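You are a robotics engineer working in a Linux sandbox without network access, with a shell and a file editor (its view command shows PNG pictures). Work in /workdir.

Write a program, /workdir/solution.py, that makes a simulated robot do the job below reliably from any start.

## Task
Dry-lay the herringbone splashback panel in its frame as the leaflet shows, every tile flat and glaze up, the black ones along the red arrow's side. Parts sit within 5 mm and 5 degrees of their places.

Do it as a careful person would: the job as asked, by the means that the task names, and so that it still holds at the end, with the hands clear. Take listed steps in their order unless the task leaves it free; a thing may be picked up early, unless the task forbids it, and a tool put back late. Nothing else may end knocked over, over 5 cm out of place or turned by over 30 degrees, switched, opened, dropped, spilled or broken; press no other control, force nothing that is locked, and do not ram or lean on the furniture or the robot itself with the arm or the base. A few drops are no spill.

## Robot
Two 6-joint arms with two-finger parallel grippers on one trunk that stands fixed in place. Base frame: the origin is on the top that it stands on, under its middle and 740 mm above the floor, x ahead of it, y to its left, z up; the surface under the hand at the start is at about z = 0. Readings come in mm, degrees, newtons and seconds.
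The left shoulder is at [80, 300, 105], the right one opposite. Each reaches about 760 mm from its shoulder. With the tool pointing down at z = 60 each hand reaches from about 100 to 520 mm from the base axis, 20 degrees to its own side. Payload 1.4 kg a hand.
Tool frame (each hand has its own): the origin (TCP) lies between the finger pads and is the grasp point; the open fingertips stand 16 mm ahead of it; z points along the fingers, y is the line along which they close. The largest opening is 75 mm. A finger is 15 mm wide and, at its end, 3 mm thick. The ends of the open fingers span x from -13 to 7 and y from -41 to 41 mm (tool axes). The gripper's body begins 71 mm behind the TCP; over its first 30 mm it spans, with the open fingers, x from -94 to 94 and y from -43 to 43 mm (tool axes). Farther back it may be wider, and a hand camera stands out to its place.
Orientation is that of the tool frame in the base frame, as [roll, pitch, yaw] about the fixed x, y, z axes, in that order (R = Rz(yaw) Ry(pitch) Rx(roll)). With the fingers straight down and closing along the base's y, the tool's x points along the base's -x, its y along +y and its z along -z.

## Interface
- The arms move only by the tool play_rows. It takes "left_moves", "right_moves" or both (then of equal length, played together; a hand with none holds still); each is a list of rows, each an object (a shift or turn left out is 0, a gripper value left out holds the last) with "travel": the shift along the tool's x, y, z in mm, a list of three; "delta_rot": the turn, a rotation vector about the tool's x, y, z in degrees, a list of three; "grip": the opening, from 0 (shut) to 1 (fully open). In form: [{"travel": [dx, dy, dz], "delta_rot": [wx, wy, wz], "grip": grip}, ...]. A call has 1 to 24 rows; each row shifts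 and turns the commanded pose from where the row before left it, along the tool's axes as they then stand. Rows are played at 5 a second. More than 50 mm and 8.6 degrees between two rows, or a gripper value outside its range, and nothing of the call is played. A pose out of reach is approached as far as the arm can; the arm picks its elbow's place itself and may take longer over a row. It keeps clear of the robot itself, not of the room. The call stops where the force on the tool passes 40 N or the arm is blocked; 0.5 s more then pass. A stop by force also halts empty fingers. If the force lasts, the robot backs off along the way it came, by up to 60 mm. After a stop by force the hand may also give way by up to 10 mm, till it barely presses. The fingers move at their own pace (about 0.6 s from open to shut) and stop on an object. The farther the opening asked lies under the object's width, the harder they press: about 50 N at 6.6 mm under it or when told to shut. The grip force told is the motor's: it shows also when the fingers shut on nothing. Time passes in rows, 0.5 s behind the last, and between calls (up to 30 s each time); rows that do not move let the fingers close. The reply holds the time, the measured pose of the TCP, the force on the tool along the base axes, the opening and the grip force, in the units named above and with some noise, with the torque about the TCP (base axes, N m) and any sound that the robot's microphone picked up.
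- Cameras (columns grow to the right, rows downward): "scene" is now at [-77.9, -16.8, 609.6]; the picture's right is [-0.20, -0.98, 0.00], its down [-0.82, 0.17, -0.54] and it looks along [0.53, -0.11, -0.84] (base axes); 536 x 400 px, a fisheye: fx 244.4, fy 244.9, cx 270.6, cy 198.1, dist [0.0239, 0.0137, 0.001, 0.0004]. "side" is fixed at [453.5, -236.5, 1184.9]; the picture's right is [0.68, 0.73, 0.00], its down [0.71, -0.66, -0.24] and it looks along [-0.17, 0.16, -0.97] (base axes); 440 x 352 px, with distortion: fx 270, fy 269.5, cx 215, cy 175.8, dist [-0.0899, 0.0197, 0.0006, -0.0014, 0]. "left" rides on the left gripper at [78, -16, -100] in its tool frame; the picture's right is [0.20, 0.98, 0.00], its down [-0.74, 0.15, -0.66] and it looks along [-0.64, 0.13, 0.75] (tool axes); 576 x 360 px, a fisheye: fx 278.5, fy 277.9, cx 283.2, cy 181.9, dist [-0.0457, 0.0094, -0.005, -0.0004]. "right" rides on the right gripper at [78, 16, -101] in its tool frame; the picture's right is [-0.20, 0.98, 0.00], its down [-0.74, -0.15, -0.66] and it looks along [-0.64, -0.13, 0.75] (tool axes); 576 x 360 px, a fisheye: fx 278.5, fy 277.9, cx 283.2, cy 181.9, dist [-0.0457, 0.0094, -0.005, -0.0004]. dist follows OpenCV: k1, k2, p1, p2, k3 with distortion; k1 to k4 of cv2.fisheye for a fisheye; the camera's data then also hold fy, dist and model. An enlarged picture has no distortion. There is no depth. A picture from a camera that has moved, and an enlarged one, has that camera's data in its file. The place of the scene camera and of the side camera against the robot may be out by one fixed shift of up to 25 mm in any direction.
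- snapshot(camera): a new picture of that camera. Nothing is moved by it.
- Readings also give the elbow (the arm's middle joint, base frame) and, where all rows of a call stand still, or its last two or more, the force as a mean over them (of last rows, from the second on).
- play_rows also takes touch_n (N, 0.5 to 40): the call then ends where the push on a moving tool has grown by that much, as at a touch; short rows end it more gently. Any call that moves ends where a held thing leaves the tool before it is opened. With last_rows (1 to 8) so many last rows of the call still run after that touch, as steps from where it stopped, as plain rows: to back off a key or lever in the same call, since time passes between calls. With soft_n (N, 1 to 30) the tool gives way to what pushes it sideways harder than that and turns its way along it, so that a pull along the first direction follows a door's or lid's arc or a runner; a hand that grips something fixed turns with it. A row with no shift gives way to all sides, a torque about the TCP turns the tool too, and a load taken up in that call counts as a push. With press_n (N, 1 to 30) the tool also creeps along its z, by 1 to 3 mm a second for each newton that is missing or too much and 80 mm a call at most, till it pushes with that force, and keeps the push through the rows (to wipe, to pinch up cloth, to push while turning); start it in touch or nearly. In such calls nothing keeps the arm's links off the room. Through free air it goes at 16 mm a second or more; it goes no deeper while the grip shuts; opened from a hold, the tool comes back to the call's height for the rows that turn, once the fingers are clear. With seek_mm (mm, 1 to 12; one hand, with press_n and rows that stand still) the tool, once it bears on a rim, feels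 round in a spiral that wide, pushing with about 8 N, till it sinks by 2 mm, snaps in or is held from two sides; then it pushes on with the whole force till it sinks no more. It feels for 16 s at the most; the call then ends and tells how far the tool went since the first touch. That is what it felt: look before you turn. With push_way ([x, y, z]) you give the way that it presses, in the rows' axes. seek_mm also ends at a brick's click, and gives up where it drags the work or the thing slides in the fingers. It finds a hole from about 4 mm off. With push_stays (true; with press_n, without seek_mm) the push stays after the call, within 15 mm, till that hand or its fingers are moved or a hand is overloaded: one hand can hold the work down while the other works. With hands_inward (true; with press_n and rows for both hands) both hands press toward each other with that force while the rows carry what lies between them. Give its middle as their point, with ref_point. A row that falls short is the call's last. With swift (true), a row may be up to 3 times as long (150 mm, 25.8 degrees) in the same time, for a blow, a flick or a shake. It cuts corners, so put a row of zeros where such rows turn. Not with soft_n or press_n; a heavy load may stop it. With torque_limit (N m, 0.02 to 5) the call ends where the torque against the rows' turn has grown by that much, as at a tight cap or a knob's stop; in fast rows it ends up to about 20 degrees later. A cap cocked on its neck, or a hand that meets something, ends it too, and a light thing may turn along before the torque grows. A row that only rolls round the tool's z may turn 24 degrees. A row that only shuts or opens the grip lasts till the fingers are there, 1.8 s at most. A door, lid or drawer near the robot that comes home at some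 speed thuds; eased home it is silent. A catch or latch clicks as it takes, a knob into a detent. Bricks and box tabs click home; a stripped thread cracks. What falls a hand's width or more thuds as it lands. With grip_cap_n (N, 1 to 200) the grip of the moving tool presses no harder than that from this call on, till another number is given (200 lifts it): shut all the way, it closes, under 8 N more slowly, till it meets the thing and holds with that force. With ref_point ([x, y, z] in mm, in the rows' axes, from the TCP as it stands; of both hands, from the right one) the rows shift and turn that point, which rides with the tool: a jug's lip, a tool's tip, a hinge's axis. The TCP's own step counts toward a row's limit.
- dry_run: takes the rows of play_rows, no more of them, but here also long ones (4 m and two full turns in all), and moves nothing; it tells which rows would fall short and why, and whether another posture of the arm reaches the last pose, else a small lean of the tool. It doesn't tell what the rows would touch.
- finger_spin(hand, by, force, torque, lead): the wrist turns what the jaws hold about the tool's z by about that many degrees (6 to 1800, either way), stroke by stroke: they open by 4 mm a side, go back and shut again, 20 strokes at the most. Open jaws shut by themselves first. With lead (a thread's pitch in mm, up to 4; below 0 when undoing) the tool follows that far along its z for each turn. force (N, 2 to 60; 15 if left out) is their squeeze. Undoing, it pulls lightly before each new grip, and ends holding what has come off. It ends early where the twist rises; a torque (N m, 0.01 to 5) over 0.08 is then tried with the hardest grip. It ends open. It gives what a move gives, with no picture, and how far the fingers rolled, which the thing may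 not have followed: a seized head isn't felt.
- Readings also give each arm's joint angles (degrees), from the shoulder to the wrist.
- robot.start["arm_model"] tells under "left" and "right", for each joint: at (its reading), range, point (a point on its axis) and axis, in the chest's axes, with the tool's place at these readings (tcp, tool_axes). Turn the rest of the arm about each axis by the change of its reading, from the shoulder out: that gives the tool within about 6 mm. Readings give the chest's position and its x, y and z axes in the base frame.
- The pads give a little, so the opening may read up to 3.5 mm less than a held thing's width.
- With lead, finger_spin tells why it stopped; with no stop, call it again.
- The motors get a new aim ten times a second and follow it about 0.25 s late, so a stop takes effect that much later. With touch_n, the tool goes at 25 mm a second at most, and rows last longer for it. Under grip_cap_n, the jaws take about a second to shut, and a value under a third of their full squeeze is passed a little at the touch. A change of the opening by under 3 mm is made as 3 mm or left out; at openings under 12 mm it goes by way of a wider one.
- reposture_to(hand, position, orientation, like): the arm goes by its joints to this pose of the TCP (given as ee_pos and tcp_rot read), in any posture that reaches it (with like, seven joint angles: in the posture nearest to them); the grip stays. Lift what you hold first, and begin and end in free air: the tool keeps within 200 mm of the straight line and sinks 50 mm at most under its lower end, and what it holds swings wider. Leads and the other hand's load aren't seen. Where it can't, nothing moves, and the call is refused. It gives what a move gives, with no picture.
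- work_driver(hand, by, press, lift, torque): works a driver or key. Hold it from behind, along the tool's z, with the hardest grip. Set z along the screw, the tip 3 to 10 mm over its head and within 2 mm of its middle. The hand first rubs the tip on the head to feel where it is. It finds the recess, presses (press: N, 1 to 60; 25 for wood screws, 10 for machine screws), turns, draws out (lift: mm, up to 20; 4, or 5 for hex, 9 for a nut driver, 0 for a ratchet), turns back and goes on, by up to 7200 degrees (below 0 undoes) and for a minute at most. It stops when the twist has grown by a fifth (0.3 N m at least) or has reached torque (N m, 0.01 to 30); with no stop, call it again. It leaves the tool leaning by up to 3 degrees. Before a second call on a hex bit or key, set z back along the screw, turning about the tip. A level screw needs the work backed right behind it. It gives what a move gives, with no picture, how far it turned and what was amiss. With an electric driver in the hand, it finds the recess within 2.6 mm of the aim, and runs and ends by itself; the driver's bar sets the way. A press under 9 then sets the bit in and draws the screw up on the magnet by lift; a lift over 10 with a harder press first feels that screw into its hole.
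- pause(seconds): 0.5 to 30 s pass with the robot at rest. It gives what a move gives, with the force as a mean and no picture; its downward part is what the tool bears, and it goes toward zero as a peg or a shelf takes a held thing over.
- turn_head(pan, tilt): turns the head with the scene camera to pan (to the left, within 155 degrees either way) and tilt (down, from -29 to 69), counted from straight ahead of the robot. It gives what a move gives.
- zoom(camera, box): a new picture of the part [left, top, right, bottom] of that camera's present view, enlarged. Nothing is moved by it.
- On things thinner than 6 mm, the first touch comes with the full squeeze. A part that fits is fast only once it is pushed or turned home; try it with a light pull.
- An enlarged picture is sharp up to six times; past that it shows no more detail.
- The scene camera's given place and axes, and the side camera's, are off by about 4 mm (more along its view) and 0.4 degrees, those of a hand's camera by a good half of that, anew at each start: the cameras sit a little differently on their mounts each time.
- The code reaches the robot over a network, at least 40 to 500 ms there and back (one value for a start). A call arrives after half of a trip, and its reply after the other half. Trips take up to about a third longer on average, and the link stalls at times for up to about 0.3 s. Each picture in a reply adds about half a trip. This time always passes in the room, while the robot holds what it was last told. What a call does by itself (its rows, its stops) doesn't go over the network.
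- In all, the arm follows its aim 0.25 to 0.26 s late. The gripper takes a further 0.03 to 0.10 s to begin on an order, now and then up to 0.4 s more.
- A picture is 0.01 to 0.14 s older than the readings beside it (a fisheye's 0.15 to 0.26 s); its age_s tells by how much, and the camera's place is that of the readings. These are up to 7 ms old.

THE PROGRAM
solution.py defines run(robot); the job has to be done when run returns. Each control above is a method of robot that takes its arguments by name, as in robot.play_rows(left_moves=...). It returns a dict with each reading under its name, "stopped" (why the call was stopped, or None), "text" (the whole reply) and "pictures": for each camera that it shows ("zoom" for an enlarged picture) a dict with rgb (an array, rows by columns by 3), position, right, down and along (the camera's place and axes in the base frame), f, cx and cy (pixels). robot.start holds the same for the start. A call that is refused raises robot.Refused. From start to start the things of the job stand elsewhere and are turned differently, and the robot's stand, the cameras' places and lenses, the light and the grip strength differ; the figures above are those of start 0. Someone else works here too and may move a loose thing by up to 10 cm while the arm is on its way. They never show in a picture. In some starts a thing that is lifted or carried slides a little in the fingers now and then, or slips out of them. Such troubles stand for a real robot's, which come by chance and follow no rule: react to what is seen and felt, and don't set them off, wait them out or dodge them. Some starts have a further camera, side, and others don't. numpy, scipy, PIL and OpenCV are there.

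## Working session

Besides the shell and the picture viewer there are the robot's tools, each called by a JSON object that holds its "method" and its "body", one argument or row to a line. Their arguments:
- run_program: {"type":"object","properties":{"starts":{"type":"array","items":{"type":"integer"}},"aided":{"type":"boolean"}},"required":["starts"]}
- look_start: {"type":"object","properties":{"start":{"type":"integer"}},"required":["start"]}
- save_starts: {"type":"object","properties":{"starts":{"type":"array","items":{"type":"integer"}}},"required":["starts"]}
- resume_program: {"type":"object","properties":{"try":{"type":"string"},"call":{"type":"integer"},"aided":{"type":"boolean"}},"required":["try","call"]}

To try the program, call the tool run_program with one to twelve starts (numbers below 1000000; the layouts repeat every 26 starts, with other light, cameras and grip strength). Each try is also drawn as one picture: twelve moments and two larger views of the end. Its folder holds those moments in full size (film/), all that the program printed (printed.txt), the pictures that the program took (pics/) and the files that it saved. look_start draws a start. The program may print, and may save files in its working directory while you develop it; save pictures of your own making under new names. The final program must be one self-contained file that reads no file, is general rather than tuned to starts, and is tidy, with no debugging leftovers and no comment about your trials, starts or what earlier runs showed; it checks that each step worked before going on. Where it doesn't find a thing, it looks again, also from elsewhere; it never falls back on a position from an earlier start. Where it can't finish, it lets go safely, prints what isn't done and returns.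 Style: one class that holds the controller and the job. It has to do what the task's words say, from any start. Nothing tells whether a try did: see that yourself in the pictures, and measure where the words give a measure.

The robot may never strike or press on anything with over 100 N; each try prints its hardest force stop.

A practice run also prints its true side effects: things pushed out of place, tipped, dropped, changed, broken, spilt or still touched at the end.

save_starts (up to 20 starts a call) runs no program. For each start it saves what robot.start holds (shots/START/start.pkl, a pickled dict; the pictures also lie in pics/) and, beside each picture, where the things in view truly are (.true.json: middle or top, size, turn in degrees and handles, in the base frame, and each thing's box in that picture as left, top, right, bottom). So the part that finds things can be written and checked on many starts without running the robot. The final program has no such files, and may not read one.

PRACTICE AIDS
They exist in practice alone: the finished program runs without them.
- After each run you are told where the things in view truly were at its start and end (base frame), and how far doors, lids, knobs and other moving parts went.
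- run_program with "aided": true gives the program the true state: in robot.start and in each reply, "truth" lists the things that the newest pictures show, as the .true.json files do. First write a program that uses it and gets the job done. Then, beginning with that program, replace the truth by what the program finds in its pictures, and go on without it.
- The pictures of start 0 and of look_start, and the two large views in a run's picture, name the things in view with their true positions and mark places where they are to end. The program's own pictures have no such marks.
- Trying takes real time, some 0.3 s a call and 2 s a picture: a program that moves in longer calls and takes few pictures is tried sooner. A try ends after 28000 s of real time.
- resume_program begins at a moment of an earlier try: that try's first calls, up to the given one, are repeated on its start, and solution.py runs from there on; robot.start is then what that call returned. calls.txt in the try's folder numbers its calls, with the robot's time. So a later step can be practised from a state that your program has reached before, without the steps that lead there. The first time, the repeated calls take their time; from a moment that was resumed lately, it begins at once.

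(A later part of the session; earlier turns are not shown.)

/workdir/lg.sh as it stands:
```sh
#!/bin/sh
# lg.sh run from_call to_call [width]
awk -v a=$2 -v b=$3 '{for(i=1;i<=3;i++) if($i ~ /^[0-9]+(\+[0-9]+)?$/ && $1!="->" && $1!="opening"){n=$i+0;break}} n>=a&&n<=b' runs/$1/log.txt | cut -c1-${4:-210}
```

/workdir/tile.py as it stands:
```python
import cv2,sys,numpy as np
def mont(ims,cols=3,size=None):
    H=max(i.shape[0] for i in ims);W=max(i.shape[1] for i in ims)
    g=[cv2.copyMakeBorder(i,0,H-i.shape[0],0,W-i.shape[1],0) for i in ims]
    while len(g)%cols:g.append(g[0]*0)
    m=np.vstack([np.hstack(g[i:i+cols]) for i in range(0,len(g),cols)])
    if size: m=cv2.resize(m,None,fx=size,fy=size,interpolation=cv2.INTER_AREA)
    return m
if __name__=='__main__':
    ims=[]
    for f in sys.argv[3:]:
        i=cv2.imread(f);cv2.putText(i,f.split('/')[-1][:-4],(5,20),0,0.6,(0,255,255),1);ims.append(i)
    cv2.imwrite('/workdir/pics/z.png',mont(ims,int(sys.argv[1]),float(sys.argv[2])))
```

```bash
cd /workdir && ./lg.sh 041_start63 395 470 200
```

```text
  look 395 l tr=1 d[0.0 -0.2 -0.3|-0.3 -0.1 -0.2] sd[1.1 0.9 0.7] n=184/185
  sup fra0.98 blu1.00 whi1.00 blu0.75 bla1.00 gre1.00
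-> gre(384.5,209.1,9.4|-89.6) gre(350.0,567.1,-0.0|-0.0)
search 395 green
-> frame (317.1,260.6,-0.0|0.1) 15 blu(320.4,-234.7,0.0|28.6) whi(486.3,-24.6,0.0|1.3) whi(301.2,-98.4,0.0|106.0) blu(496.6,688.7,0.0|-0.9) whi(84.1,-124.0,-0.0|48.4) gre(355.0,664.4,0.0|92.7) gre(350
pick 395 left green(355.0,664.4,0.0|92.7) (355.0,664.4,0.0|92.7) 10
  look 397 l tr=1 d[-0.2 0.0 -1.0|-0.8 -0.4 -0.1] sd[1.7 1.6 0.4] n=147/147 foc=1.00 (355.7,664.5,0.0|92.7) moved[0.7 0.1 0.0|0.0 0.0 0.0] est-true [-4.3  9.5  0. ] -0.3
  settle 398+1 ok=1 miss[-0.4 -1.0 0.2|-0.3 0.0 0.0] lead[-0.4 -0.3 -2.8]
  settle 399+2 ok=1 miss[-0.3 -0.5 0.1|-0.2 -0.1 0.1] lead[-0.2 -0.4 -1.3]
  look 402 l tr=1 d[-0.1 0.1 -0.2|-0.1 -0.0 0.1] sd[1.5 1.5 0.3] n=122/122 foc=1.00 (356.0,664.6,0.0|92.8) moved[0.3 0.1 0.0|-0.0 0.0 0.0] est-true [-4.   9.6  0. ] -0.2
  settle 402+0 ok=1 miss[0.2 -0.5 -0.4|-0.1 -0.1 0.0] lead[-0.2 -0.4 -1.3]
  opening 0.0 -> 50.4 
  look 405 l tr=1 d[0.0 0.1 -0.3|-0.1 0.1 0.0] sd[1.5 1.4 0.4] n=105/105 foc=1.00 (355.0,663.1,10.6|92.7 t0.8) moved[0.0 -0.1 -0.2|0.0 0.2 -0.0] est-true [-2.9  9.2  0.6] -0.3
lay 407 left green tile (column 3, row 3) (332.8,260.6,9.4|-89.9)
   !! 408 stopped in row 7 (left hand): the held thing left the tool; the commanded pose is now the measured one []
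TROUBLE 408 green tile (column 3, row 3) the tile slipped out of the fingers
=== 408 t=490 green tile (column 3, row 3)
find_lost 408 left
  look 410 l tr=1 d[-0.0 0.4 0.7|-0.8 -0.3 -0.3] sd[1.3 0.7 0.6] n=118/144
  sup fra0.50 blu0.50 whi0.00 whi0.00 blu1.00 bla0.00 gre0.80
  fallen_in 410 namespace green(392.3,549.1,35.8|50.2 t1.6)
  -> None
  look 412 l tr=1 d[0.2 0.2 -0.3|-0.0 -0.0 0.0] sd[1.6 1.1 0.9] n=55/76
  sup fra0.00 blu0.00 whi0.00 gre0.70
  fallen_in 412 namespace green(392.3,549.1,35.8|50.2 t1.6)
  -> None
  look 414 l tr=1 d[-0.8 2.4 1.0|-0.4 -0.2 0.1] sd[0.7 0.4 0.5] n=171/187
  sup fra1.00 blu0.97 whi1.00 whi0.50 bla0.00 blu0.00 bla0.00 gre0.79 gre1.00
  fallen_in 414 namespace green(392.3,549.1,35.8|50.2 t1.6)
  -> None
  look 416 l tr=1 d[0.1 -0.4 0.2|-0.3 -0.2 -0.1] sd[0.4 0.3 0.3] n=363/383
  sup fra1.00 blu0.98 whi1.00 whi1.00 bla0.00 blu0.00 bla1.00 gre0.72 gre0.99
  fallen_in 416 namespace green(392.3,549.1,35.8|50.2 t1.6)
  -> None
  look 418 l tr=1 d[-0.0 0.0 0.3|-0.6 0.0 -0.1] sd[1.1 0.6 0.6] n=160/177
  sup fra1.00 blu1.00 whi0.00 whi0.00 blu1.00 bla0.50 gre0.76 gre1.00
  fallen_in 418 namespace green(392.3,549.1,35.8|50.2 t1.6)
  -> None
-> gre(349.8,566.1,-0.0|0.2) gre(233.2,543.8,-0.0|76.4)
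search 418 green
-> frame (317.1,260.6,-0.0|0.1) 15 blu(320.4,-234.7,0.0|28.6) whi(486.3,-24.6,0.0|1.3) whi(301.2,-98.4,0.0|106.0) blu(494.8,686.7,0.0|-0.7) whi(84.1,-124.0,-0.0|48.4) gre(349.8,566.1,-0.0|0.2) gre(233
pick 418 left green(233.2,543.8,-0.0|76.4) (233.2,543.8,-0.0|76.4) 0
  look 420 l tr=1 d[0.2 0.8 -0.9|-0.5 -0.7 -0.1] sd[0.8 0.6 0.7] n=130/151 foc=1.00 (233.8,544.5,0.0|76.3) moved[0.6 0.7 0.0|-0.0 -0.0 -0.2] est-true [-3.2 10.5  0. ] 0.3
  settle 421+1 ok=1 miss[0.6 0.2 0.7|0.1 -0.1 0.0] lead[-0.7 -0.4 -1.2]
  settle 422+1 ok=1 miss[-0.3 -0.5 -1.3|-0.0 -0.1 0.0] lead[-1.  -1.  -2.5]
  look 424 l tr=1 d[-0.1 0.1 0.1|0.2 -0.1 0.1] sd[1.2 0.4 0.5] n=109/122 foc=1.00 (233.7,544.4,0.0|76.2) moved[-0.1 -0.1 -0.0|-0.0 0.0 -0.0] est-true [-3.3 10.4  0. ] 0.2
  settle 424+1 ok=1 miss[0.3 -0.4 0.4|-0.3 -0.0 -0.1] lead[-0.7 -1.3 -2. ]
  opening 0.0 -> 50.8 
  look 428 l tr=1 d[0.4 0.7 -0.3|-0.0 0.1 0.0] sd[0.8 0.4 0.8] n=94/110 foc=1.00 (233.5,543.7,10.2|76.1 t0.6) moved[0.5 0.8 -0.2|0.0 0.1 -0.1] est-true [-3.5  9.8  0.2] 0.1
lay 430 left green tile (column 3, row 3) (332.8,260.6,9.4|-89.9)
  look 433 l tr=1 d[-0.5 0.1 0.7|0.2 -0.3 0.2] sd[0.5 0.4 0.2] n=402/424 foc=0.61 (327.9,258.4,40.3|-89.2 t0.4) moved[-0.2 2.0 0.7|-0.2 -0.3 0.4] est-true [-3.1 13.4 -0.7] -0.2
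  settle 434+0 ok=1 miss[-0.3 0.1 -1.2|0.1 0.1 -0.2] lead[-0.3  0.1  0.8]
  settle 434+1 ok=1 miss[-0.4 0.3 -0.7|0.1 0.2 -0.1] lead[-0.7  0.4  0. ]
  settle 435+2 ok=1 miss[0.3 -0.1 0.5|-0.1 -0.3 -0.0] lead[2.  0.7 2.3]
  look 438 l tr=1 d[-0.3 -0.9 0.2|0.0 -0.0 -0.3] sd[0.4 0.4 0.2] n=356/377 foc=0.84 (332.4,260.1,17.0|-90.1) moved[-0.3 -0.9 0.2|0.0 -0.0 -0.3] est-true [-2.6 13.1 -0. ] -0.1
  settle 438+0 ok=1 miss[0.6 0.8 0.3|-0.1 -0.2 0.3] lead[2.  0.7 2.3]
  settle 438+1 ok=1 miss[-0.3 -0.1 -0.4|0.1 -0.1 0.1] lead[1.7 0.7 1.9]
  opening 60.0 -> 60.8 
  inspect 441 left green(333.4,261.0,9.4|-89.9)
    look 442 l tr=1 d[0.1 0.1 -0.1|0.0 0.0 0.1] sd[0.4 0.4 0.2] n=478/483 foc=1.00 (332.9,258.2,8.2|-89.4 t0.8) moved[-0.5 -2.8 -1.2|0.0 -0.8 0.5] est-true [-2.2 10.2 -0.8] 0.6 off[0.7 -2.4 -1.2|0.0 -
  -> 9
=== 442 t=534 green tile (column 2, row 4)
search 442 green
-> frame (317.1,260.6,-0.0|0.1) 15 blu(320.4,-234.7,0.0|28.6) whi(486.3,-24.6,0.0|1.3) whi(301.2,-98.4,0.0|106.0) blu(494.8,686.7,0.0|-0.7) whi(84.1,-124.0,-0.0|48.4) gre(350.8,566.1,-0.0|-0.1)
pick 442 left green(350.8,566.1,-0.0|-0.1) (350.8,566.1,-0.0|-0.1) 10
  look 444 l tr=1 d[0.2 0.1 0.2|-0.6 -0.3 0.0] sd[1.6 1.2 0.8] n=103/129 foc=0.64 (350.1,567.1,0.0|0.3) moved[-0.7 1.0 0.0|-0.0 -0.0 0.4] est-true [-3.9 10.1  0. ] 0.3
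  settle 445+6 ok=0 miss[-1.0 -3.6 -3.5|-0.1 -0.2 0.1] lead[-8.1 -8.  -8.1]
  settle 451+6 ok=0 miss[-1.4 -3.3 -14.7|-0.0 0.2 0.1] lead[-5.5 -4.3 -4.8]
  look 458 l tr=1 d[0.1 0.1 0.1|-0.1 -0.0 0.0] sd[1.6 1.1 0.6] n=70/94 foc=0.66 (349.9,567.1,-0.0|0.5) moved[-0.1 0.0 -0.0|-0.0 -0.0 0.2] est-true [-4.1 10.1 -0. ] 0.5
  settle 458+6 ok=0 miss[-0.6 -3.5 -15.1|0.0 0.3 -0.0] lead[-5.9 -6.  -6. ]
TROUBLE 464 green tile (column 2, row 4) the fingers did not get down beside the green tile
=== 464 t=558 green tile (column 2, row 4)
search 466 green
-> frame (317.1,260.6,-0.0|0.1) 15 blu(320.4,-234.7,0.0|28.6) whi(486.3,-24.6,0.0|1.3) whi(301.2,-98.4,0.0|106.0) blu(494.8,686.7,0.0|-0.7) whi(84.1,-124.0,-0.0|48.4) gre(349.9,567.1,-0.0|0.5)
pick 466 left green(349.9,567.1,-0.0|0.5) (349.9,567.1,-0.0|0.5) -10
  look 468 l tr=1 d[0.7 1.2 -0.3|-0.0 -0.5 0.2] sd[1.2 1.2 0.7] n=112/134 foc=0.69 (349.7,567.5,0.0|0.6) moved[-0.2 0.4 0.0|0.0 0.0 0.0] est-true [-4.3 10.5  0. ] 0.6
  settle 469+1 ok=1 miss[-0.9 -0.8 -1.7|-0.0 -0.0 0.1] lead[-2.3 -1.6 -5.9]
  settle 470+6 ok=0 miss[-0.1 -0.9 -11.9|-0.0 -0.1 0.1] lead[-1.3 -5.  -5.1]
```

```bash
cd /workdir && python3 tile.py 3 1 runs/041_start63/L0410.jpg runs/041_start63/L0412.jpg runs/041_start63/L0414.jpg runs/041_start63/L0418.jpg runs/041_start63/L0444.jpg runs/041_start63/L0458.jpg; ls runs/041_start63/pics | tr '\n' ' ' | cut -c1-200
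```

```text
000_left.json 000_left.png 000_right.json 000_right.png 000_scene.json 000_scene.png 000_side.json 000_side.png 002_scene.json 002_scene.png 006_zoom.json 006_zoom.png 007_zoom.json 007_zoom.png 008_z
```

View /workdir/pics/z.png

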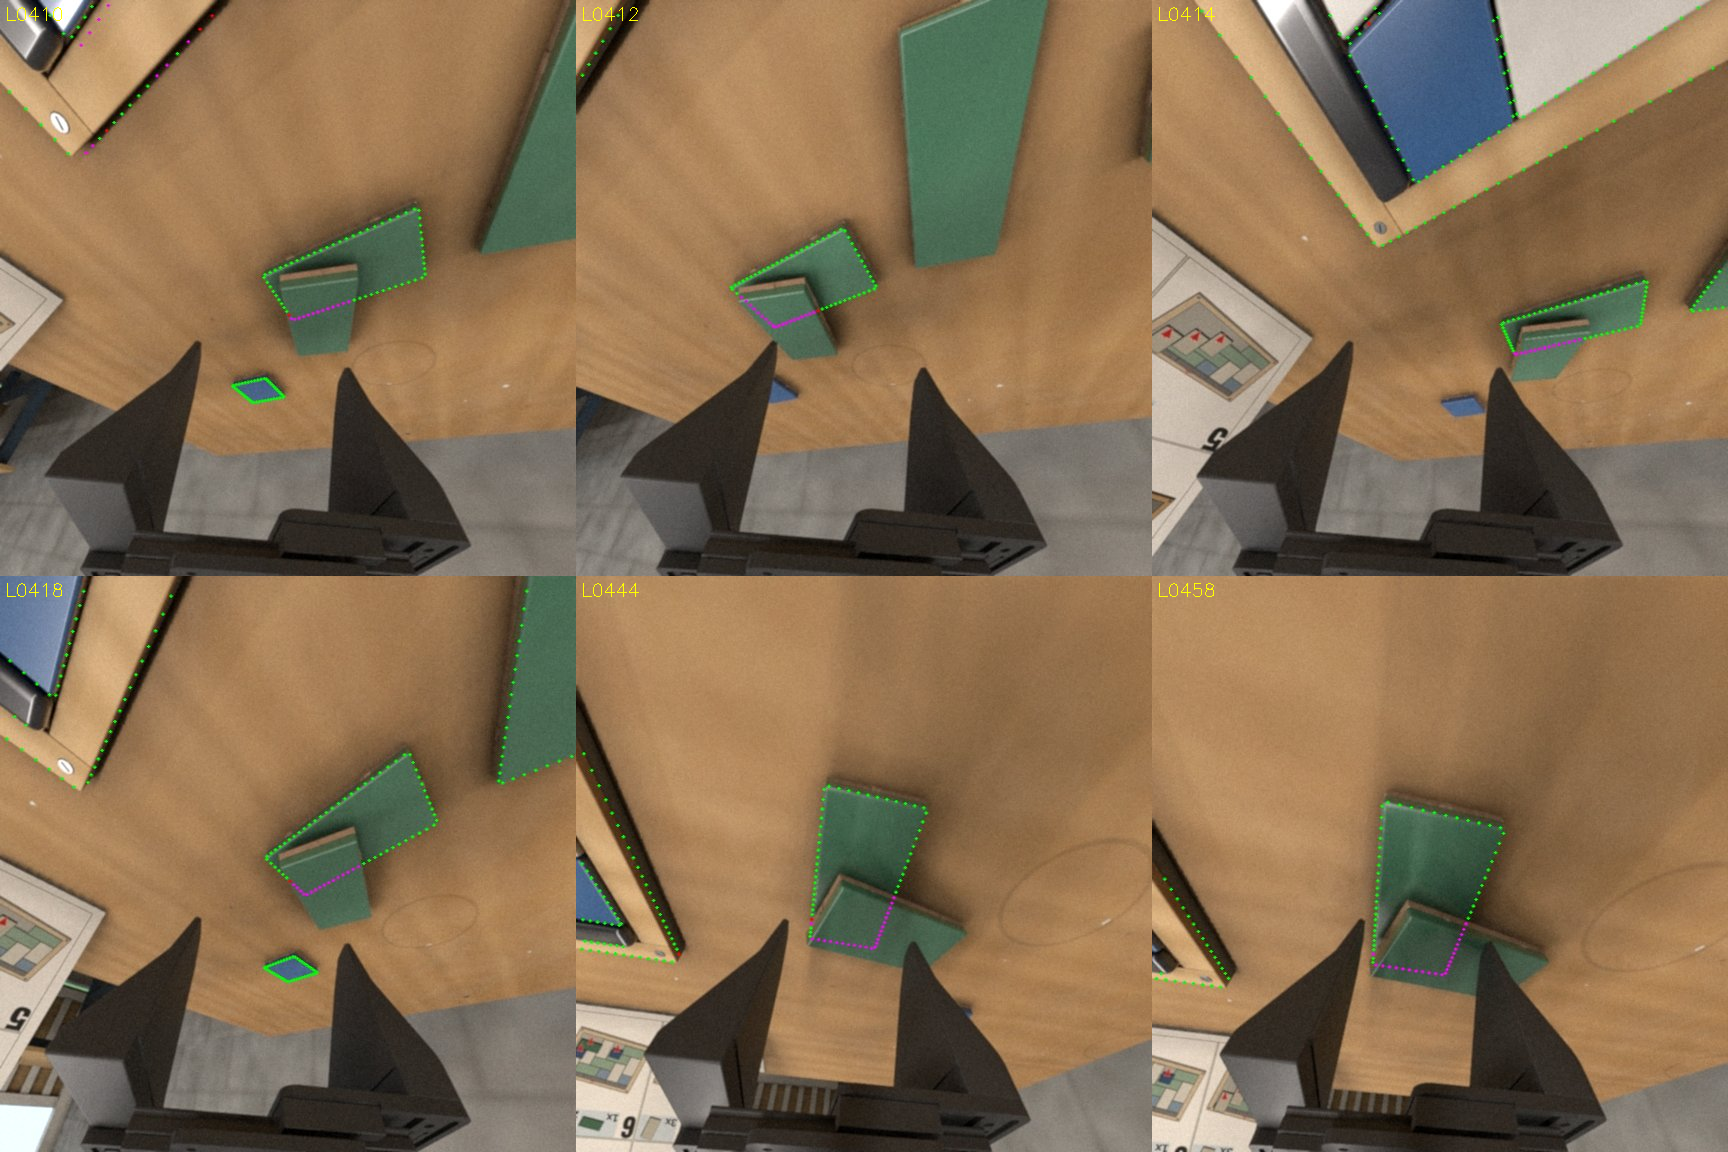

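```bash
cd /workdir && grep -ln "fallen_in" t*.py; sed -n 1,200p src/c_vision.py
```

```text
t35.py

    # ---------------------------------------------------------------- pictures

    @staticmethod
    def camera_pose(picture):
        u, _, vt = np.linalg.svd(np.array([picture['right'], picture['down'], picture['along']], float).T)
        return make_pose(u @ vt, picture['position'])

    def zoom(self, camera, box):
        picture = self.robot.zoom(camera=camera, box=[float(edge) for edge in box])['pictures']['zoom']
        rgb = self.balanced(np.asarray(picture['rgb'], np.float32))
        return Record(rgb=rgb, f=picture['f'], centre=np.array([picture['cx'], picture['cy']]), pose=self.camera_pose(picture),
                      covered=np.zeros(rgb.shape[:2], np.uint8))

    @staticmethod
    def balanced(rgb):
        """Takes out a camera's brightness and colour cast, by giving the wood its usual colour."""
        sample = np.log(rgb[::4, ::4].reshape(-1, 3) + 1)
        warm, cool = sample[:, 0] - sample[:, 1], sample[:, 2] - sample[:, 1]
        wood = sample[(warm - cool > 0.48) & (warm > 0.13) & (warm < 0.45) & (sample[:, 1] > 4.2)]
        if len(wood) < 300:
            return rgb
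        gain = np.log(WOOD / WOOD[1]) - np.median(wood - wood[:, 1:2], 0) + math.log(WOOD[1]) - np.median(wood[:, 1])
        return rgb * np.float32(np.exp(gain))

    @staticmethod
    def pixels(view, points):
        local = transform(inverse(view.pose), points)
        return view.centre + view.f * local[..., :2] / np.maximum(local[..., 2:], 1.0)

    @staticmethod
    def in_sight(view, pixels):
        height, width = view.covered.shape
        x, y = np.clip(pixels[..., 0], 0, width - 1).astype(int), np.clip(pixels[..., 1], 0, height - 1).astype(int)
        return (x > 2) & (y > 2) & (x < width - 3) & (y < height - 3) & (view.covered[y, x] == 0)

    def cover(self, view, points):
        """Marks the part of the picture that this convex piece of the robot takes up."""
        hull = cv2.convexHull(np.clip(self.pixels(view, points), -5000, 5000).round().astype(np.int32))
        cv2.fillConvexPoly(view.covered, hull, 1)
        cv2.polylines(view.covered, [hull], True, 1, 5)

    def hand_view(self, arm, box=(100, 0, 476, 250)):
        view = self.zoom(arm.name, box)
        view.tool = self.true_pose(arm)
        view.pose = view.tool @ arm.lens
        for hull, side in itertools.product(FINGER_HULLS, (1, -1)):
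            self.cover(view, transform(view.tool, (hull + [0, arm.width / 2, 0]) * [1, side, 1]))
        self.cover(view, transform(view.tool, BODY_HULL))
        return view

    def box_round(self, camera, point, half):
        """A box in a fisheye's picture round this point, which is given in the camera's axes."""
        picture = self.robot.start['pictures'][camera]
        aside = math.hypot(*point[:2]) + 1e-6
        angle = math.atan2(aside, point[2])
        angle *= 1 + sum(k * angle ** (2 * i + 2) for i, k in enumerate(picture['dist']))
        height, width = np.shape(picture['rgb'])[:2]
        middle = np.array([picture['cx'], picture['cy']]) + picture['f'] * angle * point[:2] / aside
        middle = np.clip(middle, half, [width - half, height - half])
        return np.r_[middle - half, middle + half]

    def scene_view(self, point, half=95):
        """An enlarged picture from the scene camera round this point of the bench."""
        view = self.zoom('scene', self.box_round('scene', transform(inverse(self.scene_correction @ self.scene_pose), point), half))
        view.pose = self.scene_correction @ view.pose
        for arm in self.arms:
            chain = np.vstack([arm.base * [1, 1, 0], self.posture(arm, arm.reading).chain]) + arm.error[10:13]
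            for start, end in zip(chain, chain[1:]):
                self.cover(view, np.vstack([start + 36 * CUBE, end + 36 * CUBE]))
            hand = transform(self.true_pose(arm), HAND_BALLS[:, :3])[:, None] + 0.7 * HAND_BALLS[:, 3, None, None] * CUBE
            self.cover(view, np.vstack([*hand, chain[-1] + 30 * CUBE]))
        self.cover(view, np.vstack([MAST[0] + 30 * CUBE, MAST[1] + 8 * CUBE]))
        return view

    def find_fingertips(self, arm):
        """Where the hand's camera truly sits against the fingers, from the tips of the open fingers; None if unclear."""
        view = self.zoom(arm.name, self.box_round(arm.name, transform(inverse(arm.mount), TIP_CORNER * [1, 0, 1]), 125))
        view.pose = arm.mount
        # The fingers stay dark from picture to picture, while dark things behind them do not.
        arm.backdrop = np.maximum(arm.backdrop, cv2.GaussianBlur(view.rgb.max(-1), (0, 0), 0.8))
        normal_matrix, pull = np.zeros((3, 3)), np.zeros(3)
        rays = []
        for side in (1, -1):
            tip = (TIP_CORNER + [0, arm.width / 2, 0]) * [1, side, 1]
            x, y = self.pixels(view, tip).astype(int)
            window = arm.backdrop[y - 45:y + 70, x - 55:x + 56]
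            finger = behind = np.percentile(window[-20:], 12)
            for least in (1.45, 1):
                labels = cv2.connectedComponents(np.uint8(window < least * (finger + behind) / 2))[1]
                rows, columns = np.nonzero(labels == np.bincount(labels[-8:].ravel(), minlength=2)[1:].argmax() + 1)
                if not len(rows) or rows.min() < 8:
                    return None
                column = columns[rows <= rows.min() + 3].mean()
                behind = np.median(window[rows.min() - 8:rows.min() - 3, int(column)])
            found = np.array([x - 55 + column, y - 45.5 + rows.min()])
            ray = arm.mount[:3, :3] @ np.r_[(found - view.centre) / view.f, 1]
            rays.append((np.eye(3) - np.outer(ray, ray) / (ray @ ray), tip))
            normal_matrix += rays[-1][0]
            pull += rays[-1][0] @ tip
        place = np.linalg.solve(normal_matrix, pull)
        fits = all(np.linalg.norm(across @ (tip - place)) < 0.7 for across, tip in rays)
        return place if fits and np.linalg.norm(place - arm.mount[:3, 3]) < 11 else None

    # ---------------------------------------------------------------- coarse search in a view from above

    def from_above(self, views, low, high, z):
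        """Colour classes on a level plane, in cells of 2 mm from its corner low to its corner high."""
        x, y = np.meshgrid(np.arange(low[0], high[0], 2.0), np.arange(low[1], high[1], 2.0), indexing='ij')
        points = np.stack([x, y, np.full_like(x, z)], -1)
        rgb, rank = np.zeros(points.shape, np.float32), np.zeros(x.shape)
        for view in views:
            pixels = self.pixels(view, points)
            own_rank = self.in_sight(view, pixels) / (1 + np.abs(pixels - len(view.rgb) / 2).max(-1))
            better = own_rank > rank
            rgb[better] = cv2.remap(cv2.blur(view.rgb, (2, 2)), pixels.astype(np.float32) + 0.5, None, cv2.INTER_LINEAR)[better]
            rank[better] = own_rank[better]
        seen = rank > 0
        red, green, blue = (np.log(rgb + 8) - np.log(WOOD + 8)).transpose(2, 0, 1)
        warm, cool = red - green, blue - green
        thing = ramp(cool - warm, 0.18, 0.36) * seen
        classes = {'thing': thing, 'wood': seen - thing, 'red': ramp(warm, 0.25, 0.45) * seen,
                   'green': ramp(-warm - cool, 0.02, 0.16) * thing, 'blue': ramp(cool, 0.46, 0.58) * ramp(-warm, 0.35, 0.48) * thing}
        neutral = np.clip(thing - classes['green'] - classes['blue'], 0, 1)
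        classes.update(black=neutral * ramp(-green, 0.35, 0.8), white=neutral * ramp(green, -0.2, 0.3))
        smooth = cv2.GaussianBlur(np.dstack([green, 2 * warm, 2 * cool]).astype(np.float32), (0, 0), 0.7)
        step = cv2.morphologyEx(smooth, cv2.MORPH_GRADIENT, np.ones((3, 3), np.uint8)).max(-1)
        classes['edge'] = ramp(step, 0.08, 0.25) * cv2.erode(np.uint8(seen), np.ones((5, 5), np.uint8))
        return Record(low=np.asarray(low[:2], float), seen=seen, **{name: np.float32(values) for name, values in classes.items()})

    @staticmethod
    def stencil(size, yaw, inner, outer):
        """Weights for the band between two distances from a rectangle's outline (below zero: inside it)."""
        cells = np.arange(-(half := int(math.hypot(*np.add(size, 2 * max(outer, 0))) / 4) + 1), half + 1) * 2.0
        c, s = math.cos(math.radians(yaw)), math.sin(math.radians(yaw))
        distance = np.maximum(np.abs(c * cells[:, None] + s * cells) - size[0] / 2, np.abs(c * cells - s * cells[:, None]) - size[1] / 2)
        weights = (ramp(distance, inner - 1, inner + 1) * ramp(-distance, -outer - 1, 1 - outer)).astype(np.float32)
        return weights / weights.sum()

    def match(self, plan, size, yaws, inside, around, inside_band=(-99, -2), around_band=(5, 13), apart=24):
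        """Places (score, x, y, yaw), best first, where a rectangle of one class lies within a band of another."""
        best, best_yaw = np.full(inside.shape, -9, np.float32), np.zeros(inside.shape)
        for yaw in yaws:
            score = sum(cv2.filter2D(2 * values - plan.seen, -1, self.stencil(size, yaw, *band), borderType=cv2.BORDER_CONSTANT)
                        for values, band in ((inside, inside_band), (around, around_band))) / 2
            best_yaw[score > best] = yaw
            best = np.maximum(best, score)
        rows, columns = np.nonzero((best == cv2.dilate(best, np.ones((apart // 2 | 1,) * 2, np.uint8))) & (best > 0.1))
        return sorted(((best[i, j], *(plan.low + [2 * i, 2 * j]), best_yaw[i, j]) for i, j in zip(rows, columns)), reverse=True)

    def share(self, plan, values, pose, length, width):
        """The mean of a class over a rectangle."""
        along, across = np.meshgrid(np.linspace(-length / 2, length / 2, 25), np.linspace(-width / 2, width / 2, 13))
        cells = (transform(pose, np.stack([along, across, 0 * along], -1))[..., 1::-1] - plan.low[::-1]) / 2
        return float(cv2.remap(np.float32(values), np.float32(cells), None, cv2.INTER_LINEAR).mean())

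    def has_colour(self, plan, kind, pose):
        """Highlights may bleach much of a glaze, so a little of its colour tells."""
        shares = {name: self.share(plan, getattr(plan, name), pose, *np.subtract(TILE[kind][:2], 8)) for name in TILE}
        if kind == 'green':
            return shares['green'] > 0.15
        if kind == 'white':
            return shares['green'] <= 0.15 and shares['blue'] + shares['black'] < 0.2
        if kind == 'black':
            return shares['green'] < 0.3 and shares['black'] + shares['blue'] > 0.15
        return shares['green'] < 0.3 and shares['blue'] + shares['white'] > 0.35

    # ---------------------------------------------------------------- exact fit of outlines

    @staticmethod
    def outline(kind, eye, ground):
        """Edges that an eye at this place in a thing's own axes sees: points, direction, outward normal, signal."""
        def silhouette(normal, out, top, radius):
            ahead, above = eye @ normal - out, eye[2] - top
            return normal * (out - radius + radius * above / math.hypot(ahead, above)) \
                + UP * (top - radius - radius * ahead / math.hypot(ahead, above))

        edges = []
        for axis, sign in itertools.product((0, 1), (1, -1)):
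            normal, direction = sign * np.eye(3)[axis], np.eye(3)[1 - axis]
            if kind == 'frame':
                inner, half = OPENING[axis], OPENING[1 - axis] - 4
                if eye @ normal < inner:
                    lines = [(normal * (inner + 0.5) + UP * BATTEN_TOP, half, -normal, 'batten'),
                             (normal * inner + UP * BOARD, half, -normal, 'wood')]
                else:
                    lines = [(normal * inner + UP * BATTEN_TOP, half, -normal, 'wood')]
                if eye @ normal < inner + BATTEN:
                    lines.append((normal * (inner + BATTEN) + UP * BATTEN_TOP, half + BATTEN, normal, 'batten'))
                else:
                    lines.append((normal * (inner + BATTEN) + UP * BOARD, half + BATTEN, normal, 'wood'))
            else:
                *halves, radius = GLAZE[kind]
                half = halves[1 - axis] - radius - 1.5
                beyond = eye @ normal - halves[axis]
                if kind == 'black' and ground != 'wood' and beyond > 4:
                    lines = [(normal * halves[axis] + UP * FOOT_HEIGHT, half, normal, 'foot')]
                elif beyond < 10:
                    signal = 'glaze' if kind == 'black' and ground == 'wood' else kind
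                    lines = [(silhouette(normal, halves[axis], TILE[kind][2], radius), half, normal, signal)]
```

```bash
cd /workdir && sed -n 200,350p src/c_vision.py; cat t35.py
```

```text
                    lines = [(silhouette(normal, halves[axis], TILE[kind][2], radius), half, normal, signal)]
                elif kind == 'black':
                    # The lower its side is seen from, the farther up it mirrors the bench.
                    lines = [(normal * halves[axis] + UP * (9.5 + 3.3 * ramp(beyond / eye[2], 0.3, 0.9)), half, normal, 'glaze')]
                else:
                    lines = [(normal * (halves[axis] - 0.2) + UP * (TILE[kind][2] - 0.3), half, normal, 'top')]
            for middle, half, outward, signal in lines:
                count = max(6, int(half / (3 if kind == 'frame' else 2)))
                edges.append((middle + np.linspace(-half, half, count)[:, None] * direction, direction, outward, signal))
        return edges

    @staticmethod
    def solids(kind):
        """A thing as boxes in its own axes: lower and upper corner."""
        if kind != 'frame':
            corner = np.array([*GLAZE[kind][:2], TILE[kind][2]])
            return [(corner * [-1, -1, 0], corner)]
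        x, y = OPENING
        return [(np.array([x0, y0, 0]), np.array([x1, y1, BATTEN_TOP])) for x0, y0, x1, y1 in (
            (x, -y - BATTEN, x + BATTEN, y + BATTEN), (-x - BATTEN, -y - BATTEN, -x, y + BATTEN),
            (-x, y, x, y + BATTEN), (-x, -y - BATTEN, x, -y))]

    def ground(self, thing):
        """What a thing is seen against: the bench's wood, the frame's board that it lies on, or the air above that."""
        if thing.spread is HELD:
            return 'air' if self.floor_under(thing) else 'wood'
        return 'board' if thing.pose[2, 3] > 3 else 'wood'

    def find_edges(self, view, things, poses, reach):
        """Looks for the things' edges within this many mm of where these poses put them."""
        eye, parts = view.pose[:3, 3], []
        grounds = np.array([self.ground(thing) for thing in things])
        for index, (thing, pose) in enumerate(zip(things, poses)):
            for points, direction, outward, signal in self.outline(thing.kind, transform(inverse(pose), eye), grounds[index]):
                parts.append([points, transform(pose, points)] + [np.repeat([value], len(points), 0) for value in (
                    pose[:3, :3] @ direction, pose[:3, :3] @ outward, signal, index, len(parts), int(direction[0]))])
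        local, points, direction, outward, signal, owner, line, axis = (np.concatenate(column) for column in zip(*parts))
        pixels = self.pixels(view, points)
        along = self.pixels(view, points + direction) - pixels
        along /= np.linalg.norm(along, axis=1, keepdims=True) + 1e-9
        normal = along[:, ::-1] * [-1, 1]
        normal *= np.sign(((self.pixels(view, points + outward) - pixels) * normal).sum(1))[:, None]
        depth = (points - eye) @ view.pose[:3, 2]
        scale = np.hypot(view.f, ((pixels - view.centre) * normal).sum(1)) / np.maximum(depth, 1)
        shown = (depth > 20) & self.in_sight(view, pixels + 3 * normal) & self.in_sight(view, pixels - 3 * normal)
        # Far off and at a grazing angle, the edges of the frame and the panel run into each other.
        crowded = np.array([thing.kind == 'frame' or thing.spread is LAID for thing in things])[owner]
        shown &= ~crowded | (np.linalg.norm(points - eye, axis=1) < np.maximum(190, 3 * (eye[2] - points[:, 2])))
        # In the frame, a black tile does not stand out from another tile or from the dark gap along a batten.
        dark = (np.array([thing.kind == 'black' for thing in things]) & (grounds != 'wood'))[owner]
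        if dark.any():
            behind = eye + (points - eye) * (BATTEN_TOP - eye[2]) / (points[:, 2:] - eye[2])
            past_batten = (np.abs(transform(inverse(self.frame.pose), behind)[:, :2]) - OPENING).max(1)
            shown &= ~dark | (past_batten < -8) | (past_batten > 3)
        for index, (thing, pose) in enumerate(zip(things, poses)):
            start = transform(inverse(pose), points)
            nearest = np.where(dark & (signal == 'black') & (thing.kind != 'frame'), -1, 0)
            ray = transform(inverse(pose), eye) - start + 1e-9
            for low, high in self.solids(thing.kind):
                near, far = np.sort([(low - 0.6 - start) / ray, (high + 0.6 - start) / ray], 0)
                shown &= (owner == index) | (np.maximum(near.max(1), nearest) > far.min(1))
        total = np.bincount(owner, minlength=len(things))
        local, signal, owner, line, axis, pixels, along, normal, scale = (
            column[shown] for column in (local, signal, owner, line, axis, pixels, along, normal, scale))
        edges = Record(local=local, owner=owner, line=line, axis=axis, normal=normal, scale=scale, total=total, pixels=pixels,
                       found=np.zeros(len(owner), bool))
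        if len(owner):
            grooved = np.array([GROOVED[ground] for ground in grounds])[owner, None]
            offset, edges.found = self.find_steps(view, pixels, along, normal, signal, grooved, np.maximum(2.5, reach * scale))
            edges.pixels = pixels + offset[:, None] * normal
        return edges

    @staticmethod
    def find_steps(view, pixels, along, normal, signal, grooved, reach):
        """The strongest fall of each point's colour signal along its normal: its offset, and whether it is clear."""
        pace = np.maximum(0.5, reach / 20)
        offsets = np.arange(-25, 26) * pace[:, None]
        colours = sum(cv2.remap(view.rgb, np.float32((pixels + k * along)[:, None] + offsets[..., None] * normal[:, None]),
                                None, cv2.INTER_LINEAR, borderMode=cv2.BORDER_REPLICATE) for k in range(-2, 3)) / 5
        red, green, blue = np.log(colours + 12).transpose(2, 0, 1)
        brightest = cv2.morphologyEx(np.maximum(np.maximum(red, green), blue), cv2.MORPH_OPEN, np.ones((1, 7), np.uint8))
        signals = {'green': 1.5 * (green - np.maximum(red, blue)) + grooved * green, 'blue': blue - np.maximum(red, green) + grooved * blue,
                   'white': np.minimum(np.minimum(red, green), blue), 'black': -0.6 * brightest,
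                   'top': blue, 'glaze': blue - red, 'foot': blue - red - 0.4 * brightest, 'wood': red - blue, 'batten': 2 * red}
        values = np.select([(signal == name)[:, None] for name in signals], list(signals.values()))
        fall = np.zeros_like(values)
        fall[:, 5:-5] = (values[:, 2:-8] + values[:, 3:-7] - values[:, 7:-3] - values[:, 8:-2]) / 2
        nearness = np.exp(-0.5 * (offsets / reach[:, None]) ** 2) * (np.abs(offsets) <= reach[:, None])
        row, peak = np.arange(len(pixels)), np.clip((fall * nearness).argmax(1), 5, 45)
        window = colours[row[:, None], peak[:, None] + np.arange(-4, 5)]
        contrast = window[:, :1] - window[:, -1:]
        inside = np.clip(((window - window[:, -1:]) * contrast).sum(-1) / ((contrast ** 2).sum(-1) + 1e-3), 0, 1)
        return (offsets[row, peak] + (inside.sum(1) - 4.5) * pace,
                (fall[row, peak] > 0.1) & (np.abs(offsets[row, peak]) < reach - pace))

    def fit(self, view, pivot, covariance, things, reaches=(7, 4, 2.5, 1.5, 1.2), start=0.0):
        """Moves the camera (about the pivot) and the things till their outlines lie on the picture's edges.

        Each thing has a kind, a pose and a spread (in its own axes, or a covariance); a held tile rides with the camera.
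        """
        count = len(things) + 1
        axes = [np.kron(np.eye(2), thing.pose[:3, :3]) for thing in things]
        priors = [np.linalg.inv(covariance)] + [
            a / thing.spread ** 2 @ a.T if thing.spread.ndim == 1 else np.linalg.inv(thing.spread) for a, thing in zip(axes, things)]
        changes = np.zeros((count, 6))
        changes[0] = start
        seen_from = Record(**vars(view))
        rides = np.array([among(thing, [arm.held for arm in self.arms]) for thing in things])
        rounded = np.array([thing.kind == 'black' for thing in things])

        def arrange():
            correction = moved(pivot, changes[0]) @ inverse(pivot)
            seen_from.pose = correction @ view.pose
            return [(correction if held else np.eye(4)) @ moved(thing.pose, change)
                    for thing, change, held in zip(things, changes[1:], rides)]

        for reach in reaches:
            edges = self.find_edges(seen_from, things, arrange(), reach)
            rows = np.arange(len(edges.owner))[:, None]
            for _ in range(4):
                poses = np.array(arrange())
                origins = poses[edges.owner, :3, 3]
                points = np.einsum('nij,nj->ni', poses[edges.owner, :3, :3], edges.local) + origins
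                miss = ((self.pixels(seen_from, points) - edges.pixels) * edges.normal).sum(1) / edges.scale
                local = transform(inverse(seen_from.pose), points)
                slope = np.c_[edges.normal, -(edges.normal * local[:, :2]).sum(1) / local[:, 2]] @ seen_from.pose[:3, :3].T
                slope /= np.linalg.norm(slope, axis=1, keepdims=True)
                jacobian = np.zeros((len(miss), 6 * count))
                jacobian[:, :6] = -np.c_[slope, np.cross(points - pivot[:3, 3] - changes[0, :3], slope)] * ~rides[edges.owner, None]
                jacobian[rows, 6 * edges.owner[:, None] + np.arange(6, 12)] = np.c_[slope, np.cross(points - origins, slope)]
                noise = (0.3 + 0.3 / edges.scale) * np.where(rounded[edges.owner], 1.8, 1.0)
                weight = edges.found / noise ** 2 / (1 + (miss / np.maximum(0.8 * noise, reach / 4)) ** 2)
                # All points of one edge share a small error, and a thing may lie much farther off than expected.
                by_line = (np.unique(edges.line)[:, None] == edges.line) * weight
                shared = by_line / (by_line.sum(1) + 1e-9)[:, None]
                bias = shared @ noise / 2
                weighted = jacobian.T * weight - ((by_line @ jacobian).T * bias ** 2 / (1 + by_line.sum(1) * bias ** 2)) @ by_line
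                prior = block_diag(*(part / (1 + change @ part @ change / 12) for part, change in zip(priors, changes)))
                information = weighted @ jacobian + prior
                changes -= np.linalg.solve(information, weighted @ miss + prior @ changes.ravel()).reshape(-1, 6)
        agrees = edges.found & (np.abs(miss) < 1.6 * noise)
        shown, agreeing = (np.bincount(2 * edges.owner + edges.axis, weights, 2 * len(things)).reshape(-1, 2)
                           for weights in (None, agrees))
        doubt, by_axis = np.linalg.inv(information), agreeing / np.maximum(shown, 6)
        # The ends of a black tile in the frame are mostly hidden.
        pinned = np.where(rounded & [self.ground(thing) == 'board' for thing in things], by_axis[:, 1], by_axis.min(1))
        return Record(change=changes[0], poses=arrange(), camera=seen_from.pose, covariance=doubt[:6, :6],
                      doubts=[doubt[i:i + 6, i:i + 6] for i in range(6, 6 * count, 6)],
                      agreeing=agreeing.sum(1), points=shown.sum(1), shown=shown.sum(1) / edges.total,
                      support=agreeing.sum(1) / np.maximum(shown.sum(1), 1), pinned=pinned,
                      sides=[np.sum(np.bincount(edges.line, agrees & (edges.owner == i)) >= 3) for i in range(len(things))])
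from t18 import *
import sys
def P(p): return None if p is None else f'({p[0,3]:.0f},{p[1,3]:.0f},{p[2,3]:.0f}|{yaw_of(p):.0f} t{tilt_of(p):.0f})'
run=sys.argv[1];F=off.fits(run);kind=sys.argv[2];x,y=map(float,sys.argv[3:5]);ims=[]
for n in map(int,sys.argv[5:]):
    _,v,cov,things,camera,poses,tr=off.load(run,F[n][0]);v.pose=camera
    t=state(run,n+100)
    p=t.fallen_in(v,t.stray(kind,flat(x,y,0)));print(n,P(p))
    im=np.ascontiguousarray(np.clip(v.rgb[:,:,::-1],0,255).astype('u1'))
    if p is not None: cv2.polylines(im,[np.int32(t.pixels(v,rectangle(p,*TILE[kind])))],True,(0,0,255),1)
    ims.append(cv2.resize(im,None,fx=.7,fy=.7))
cv2.imwrite('pics/z.png',np.vstack([np.hstack(ims[i:i+2]) for i in range(0,len(ims),2)]))
```

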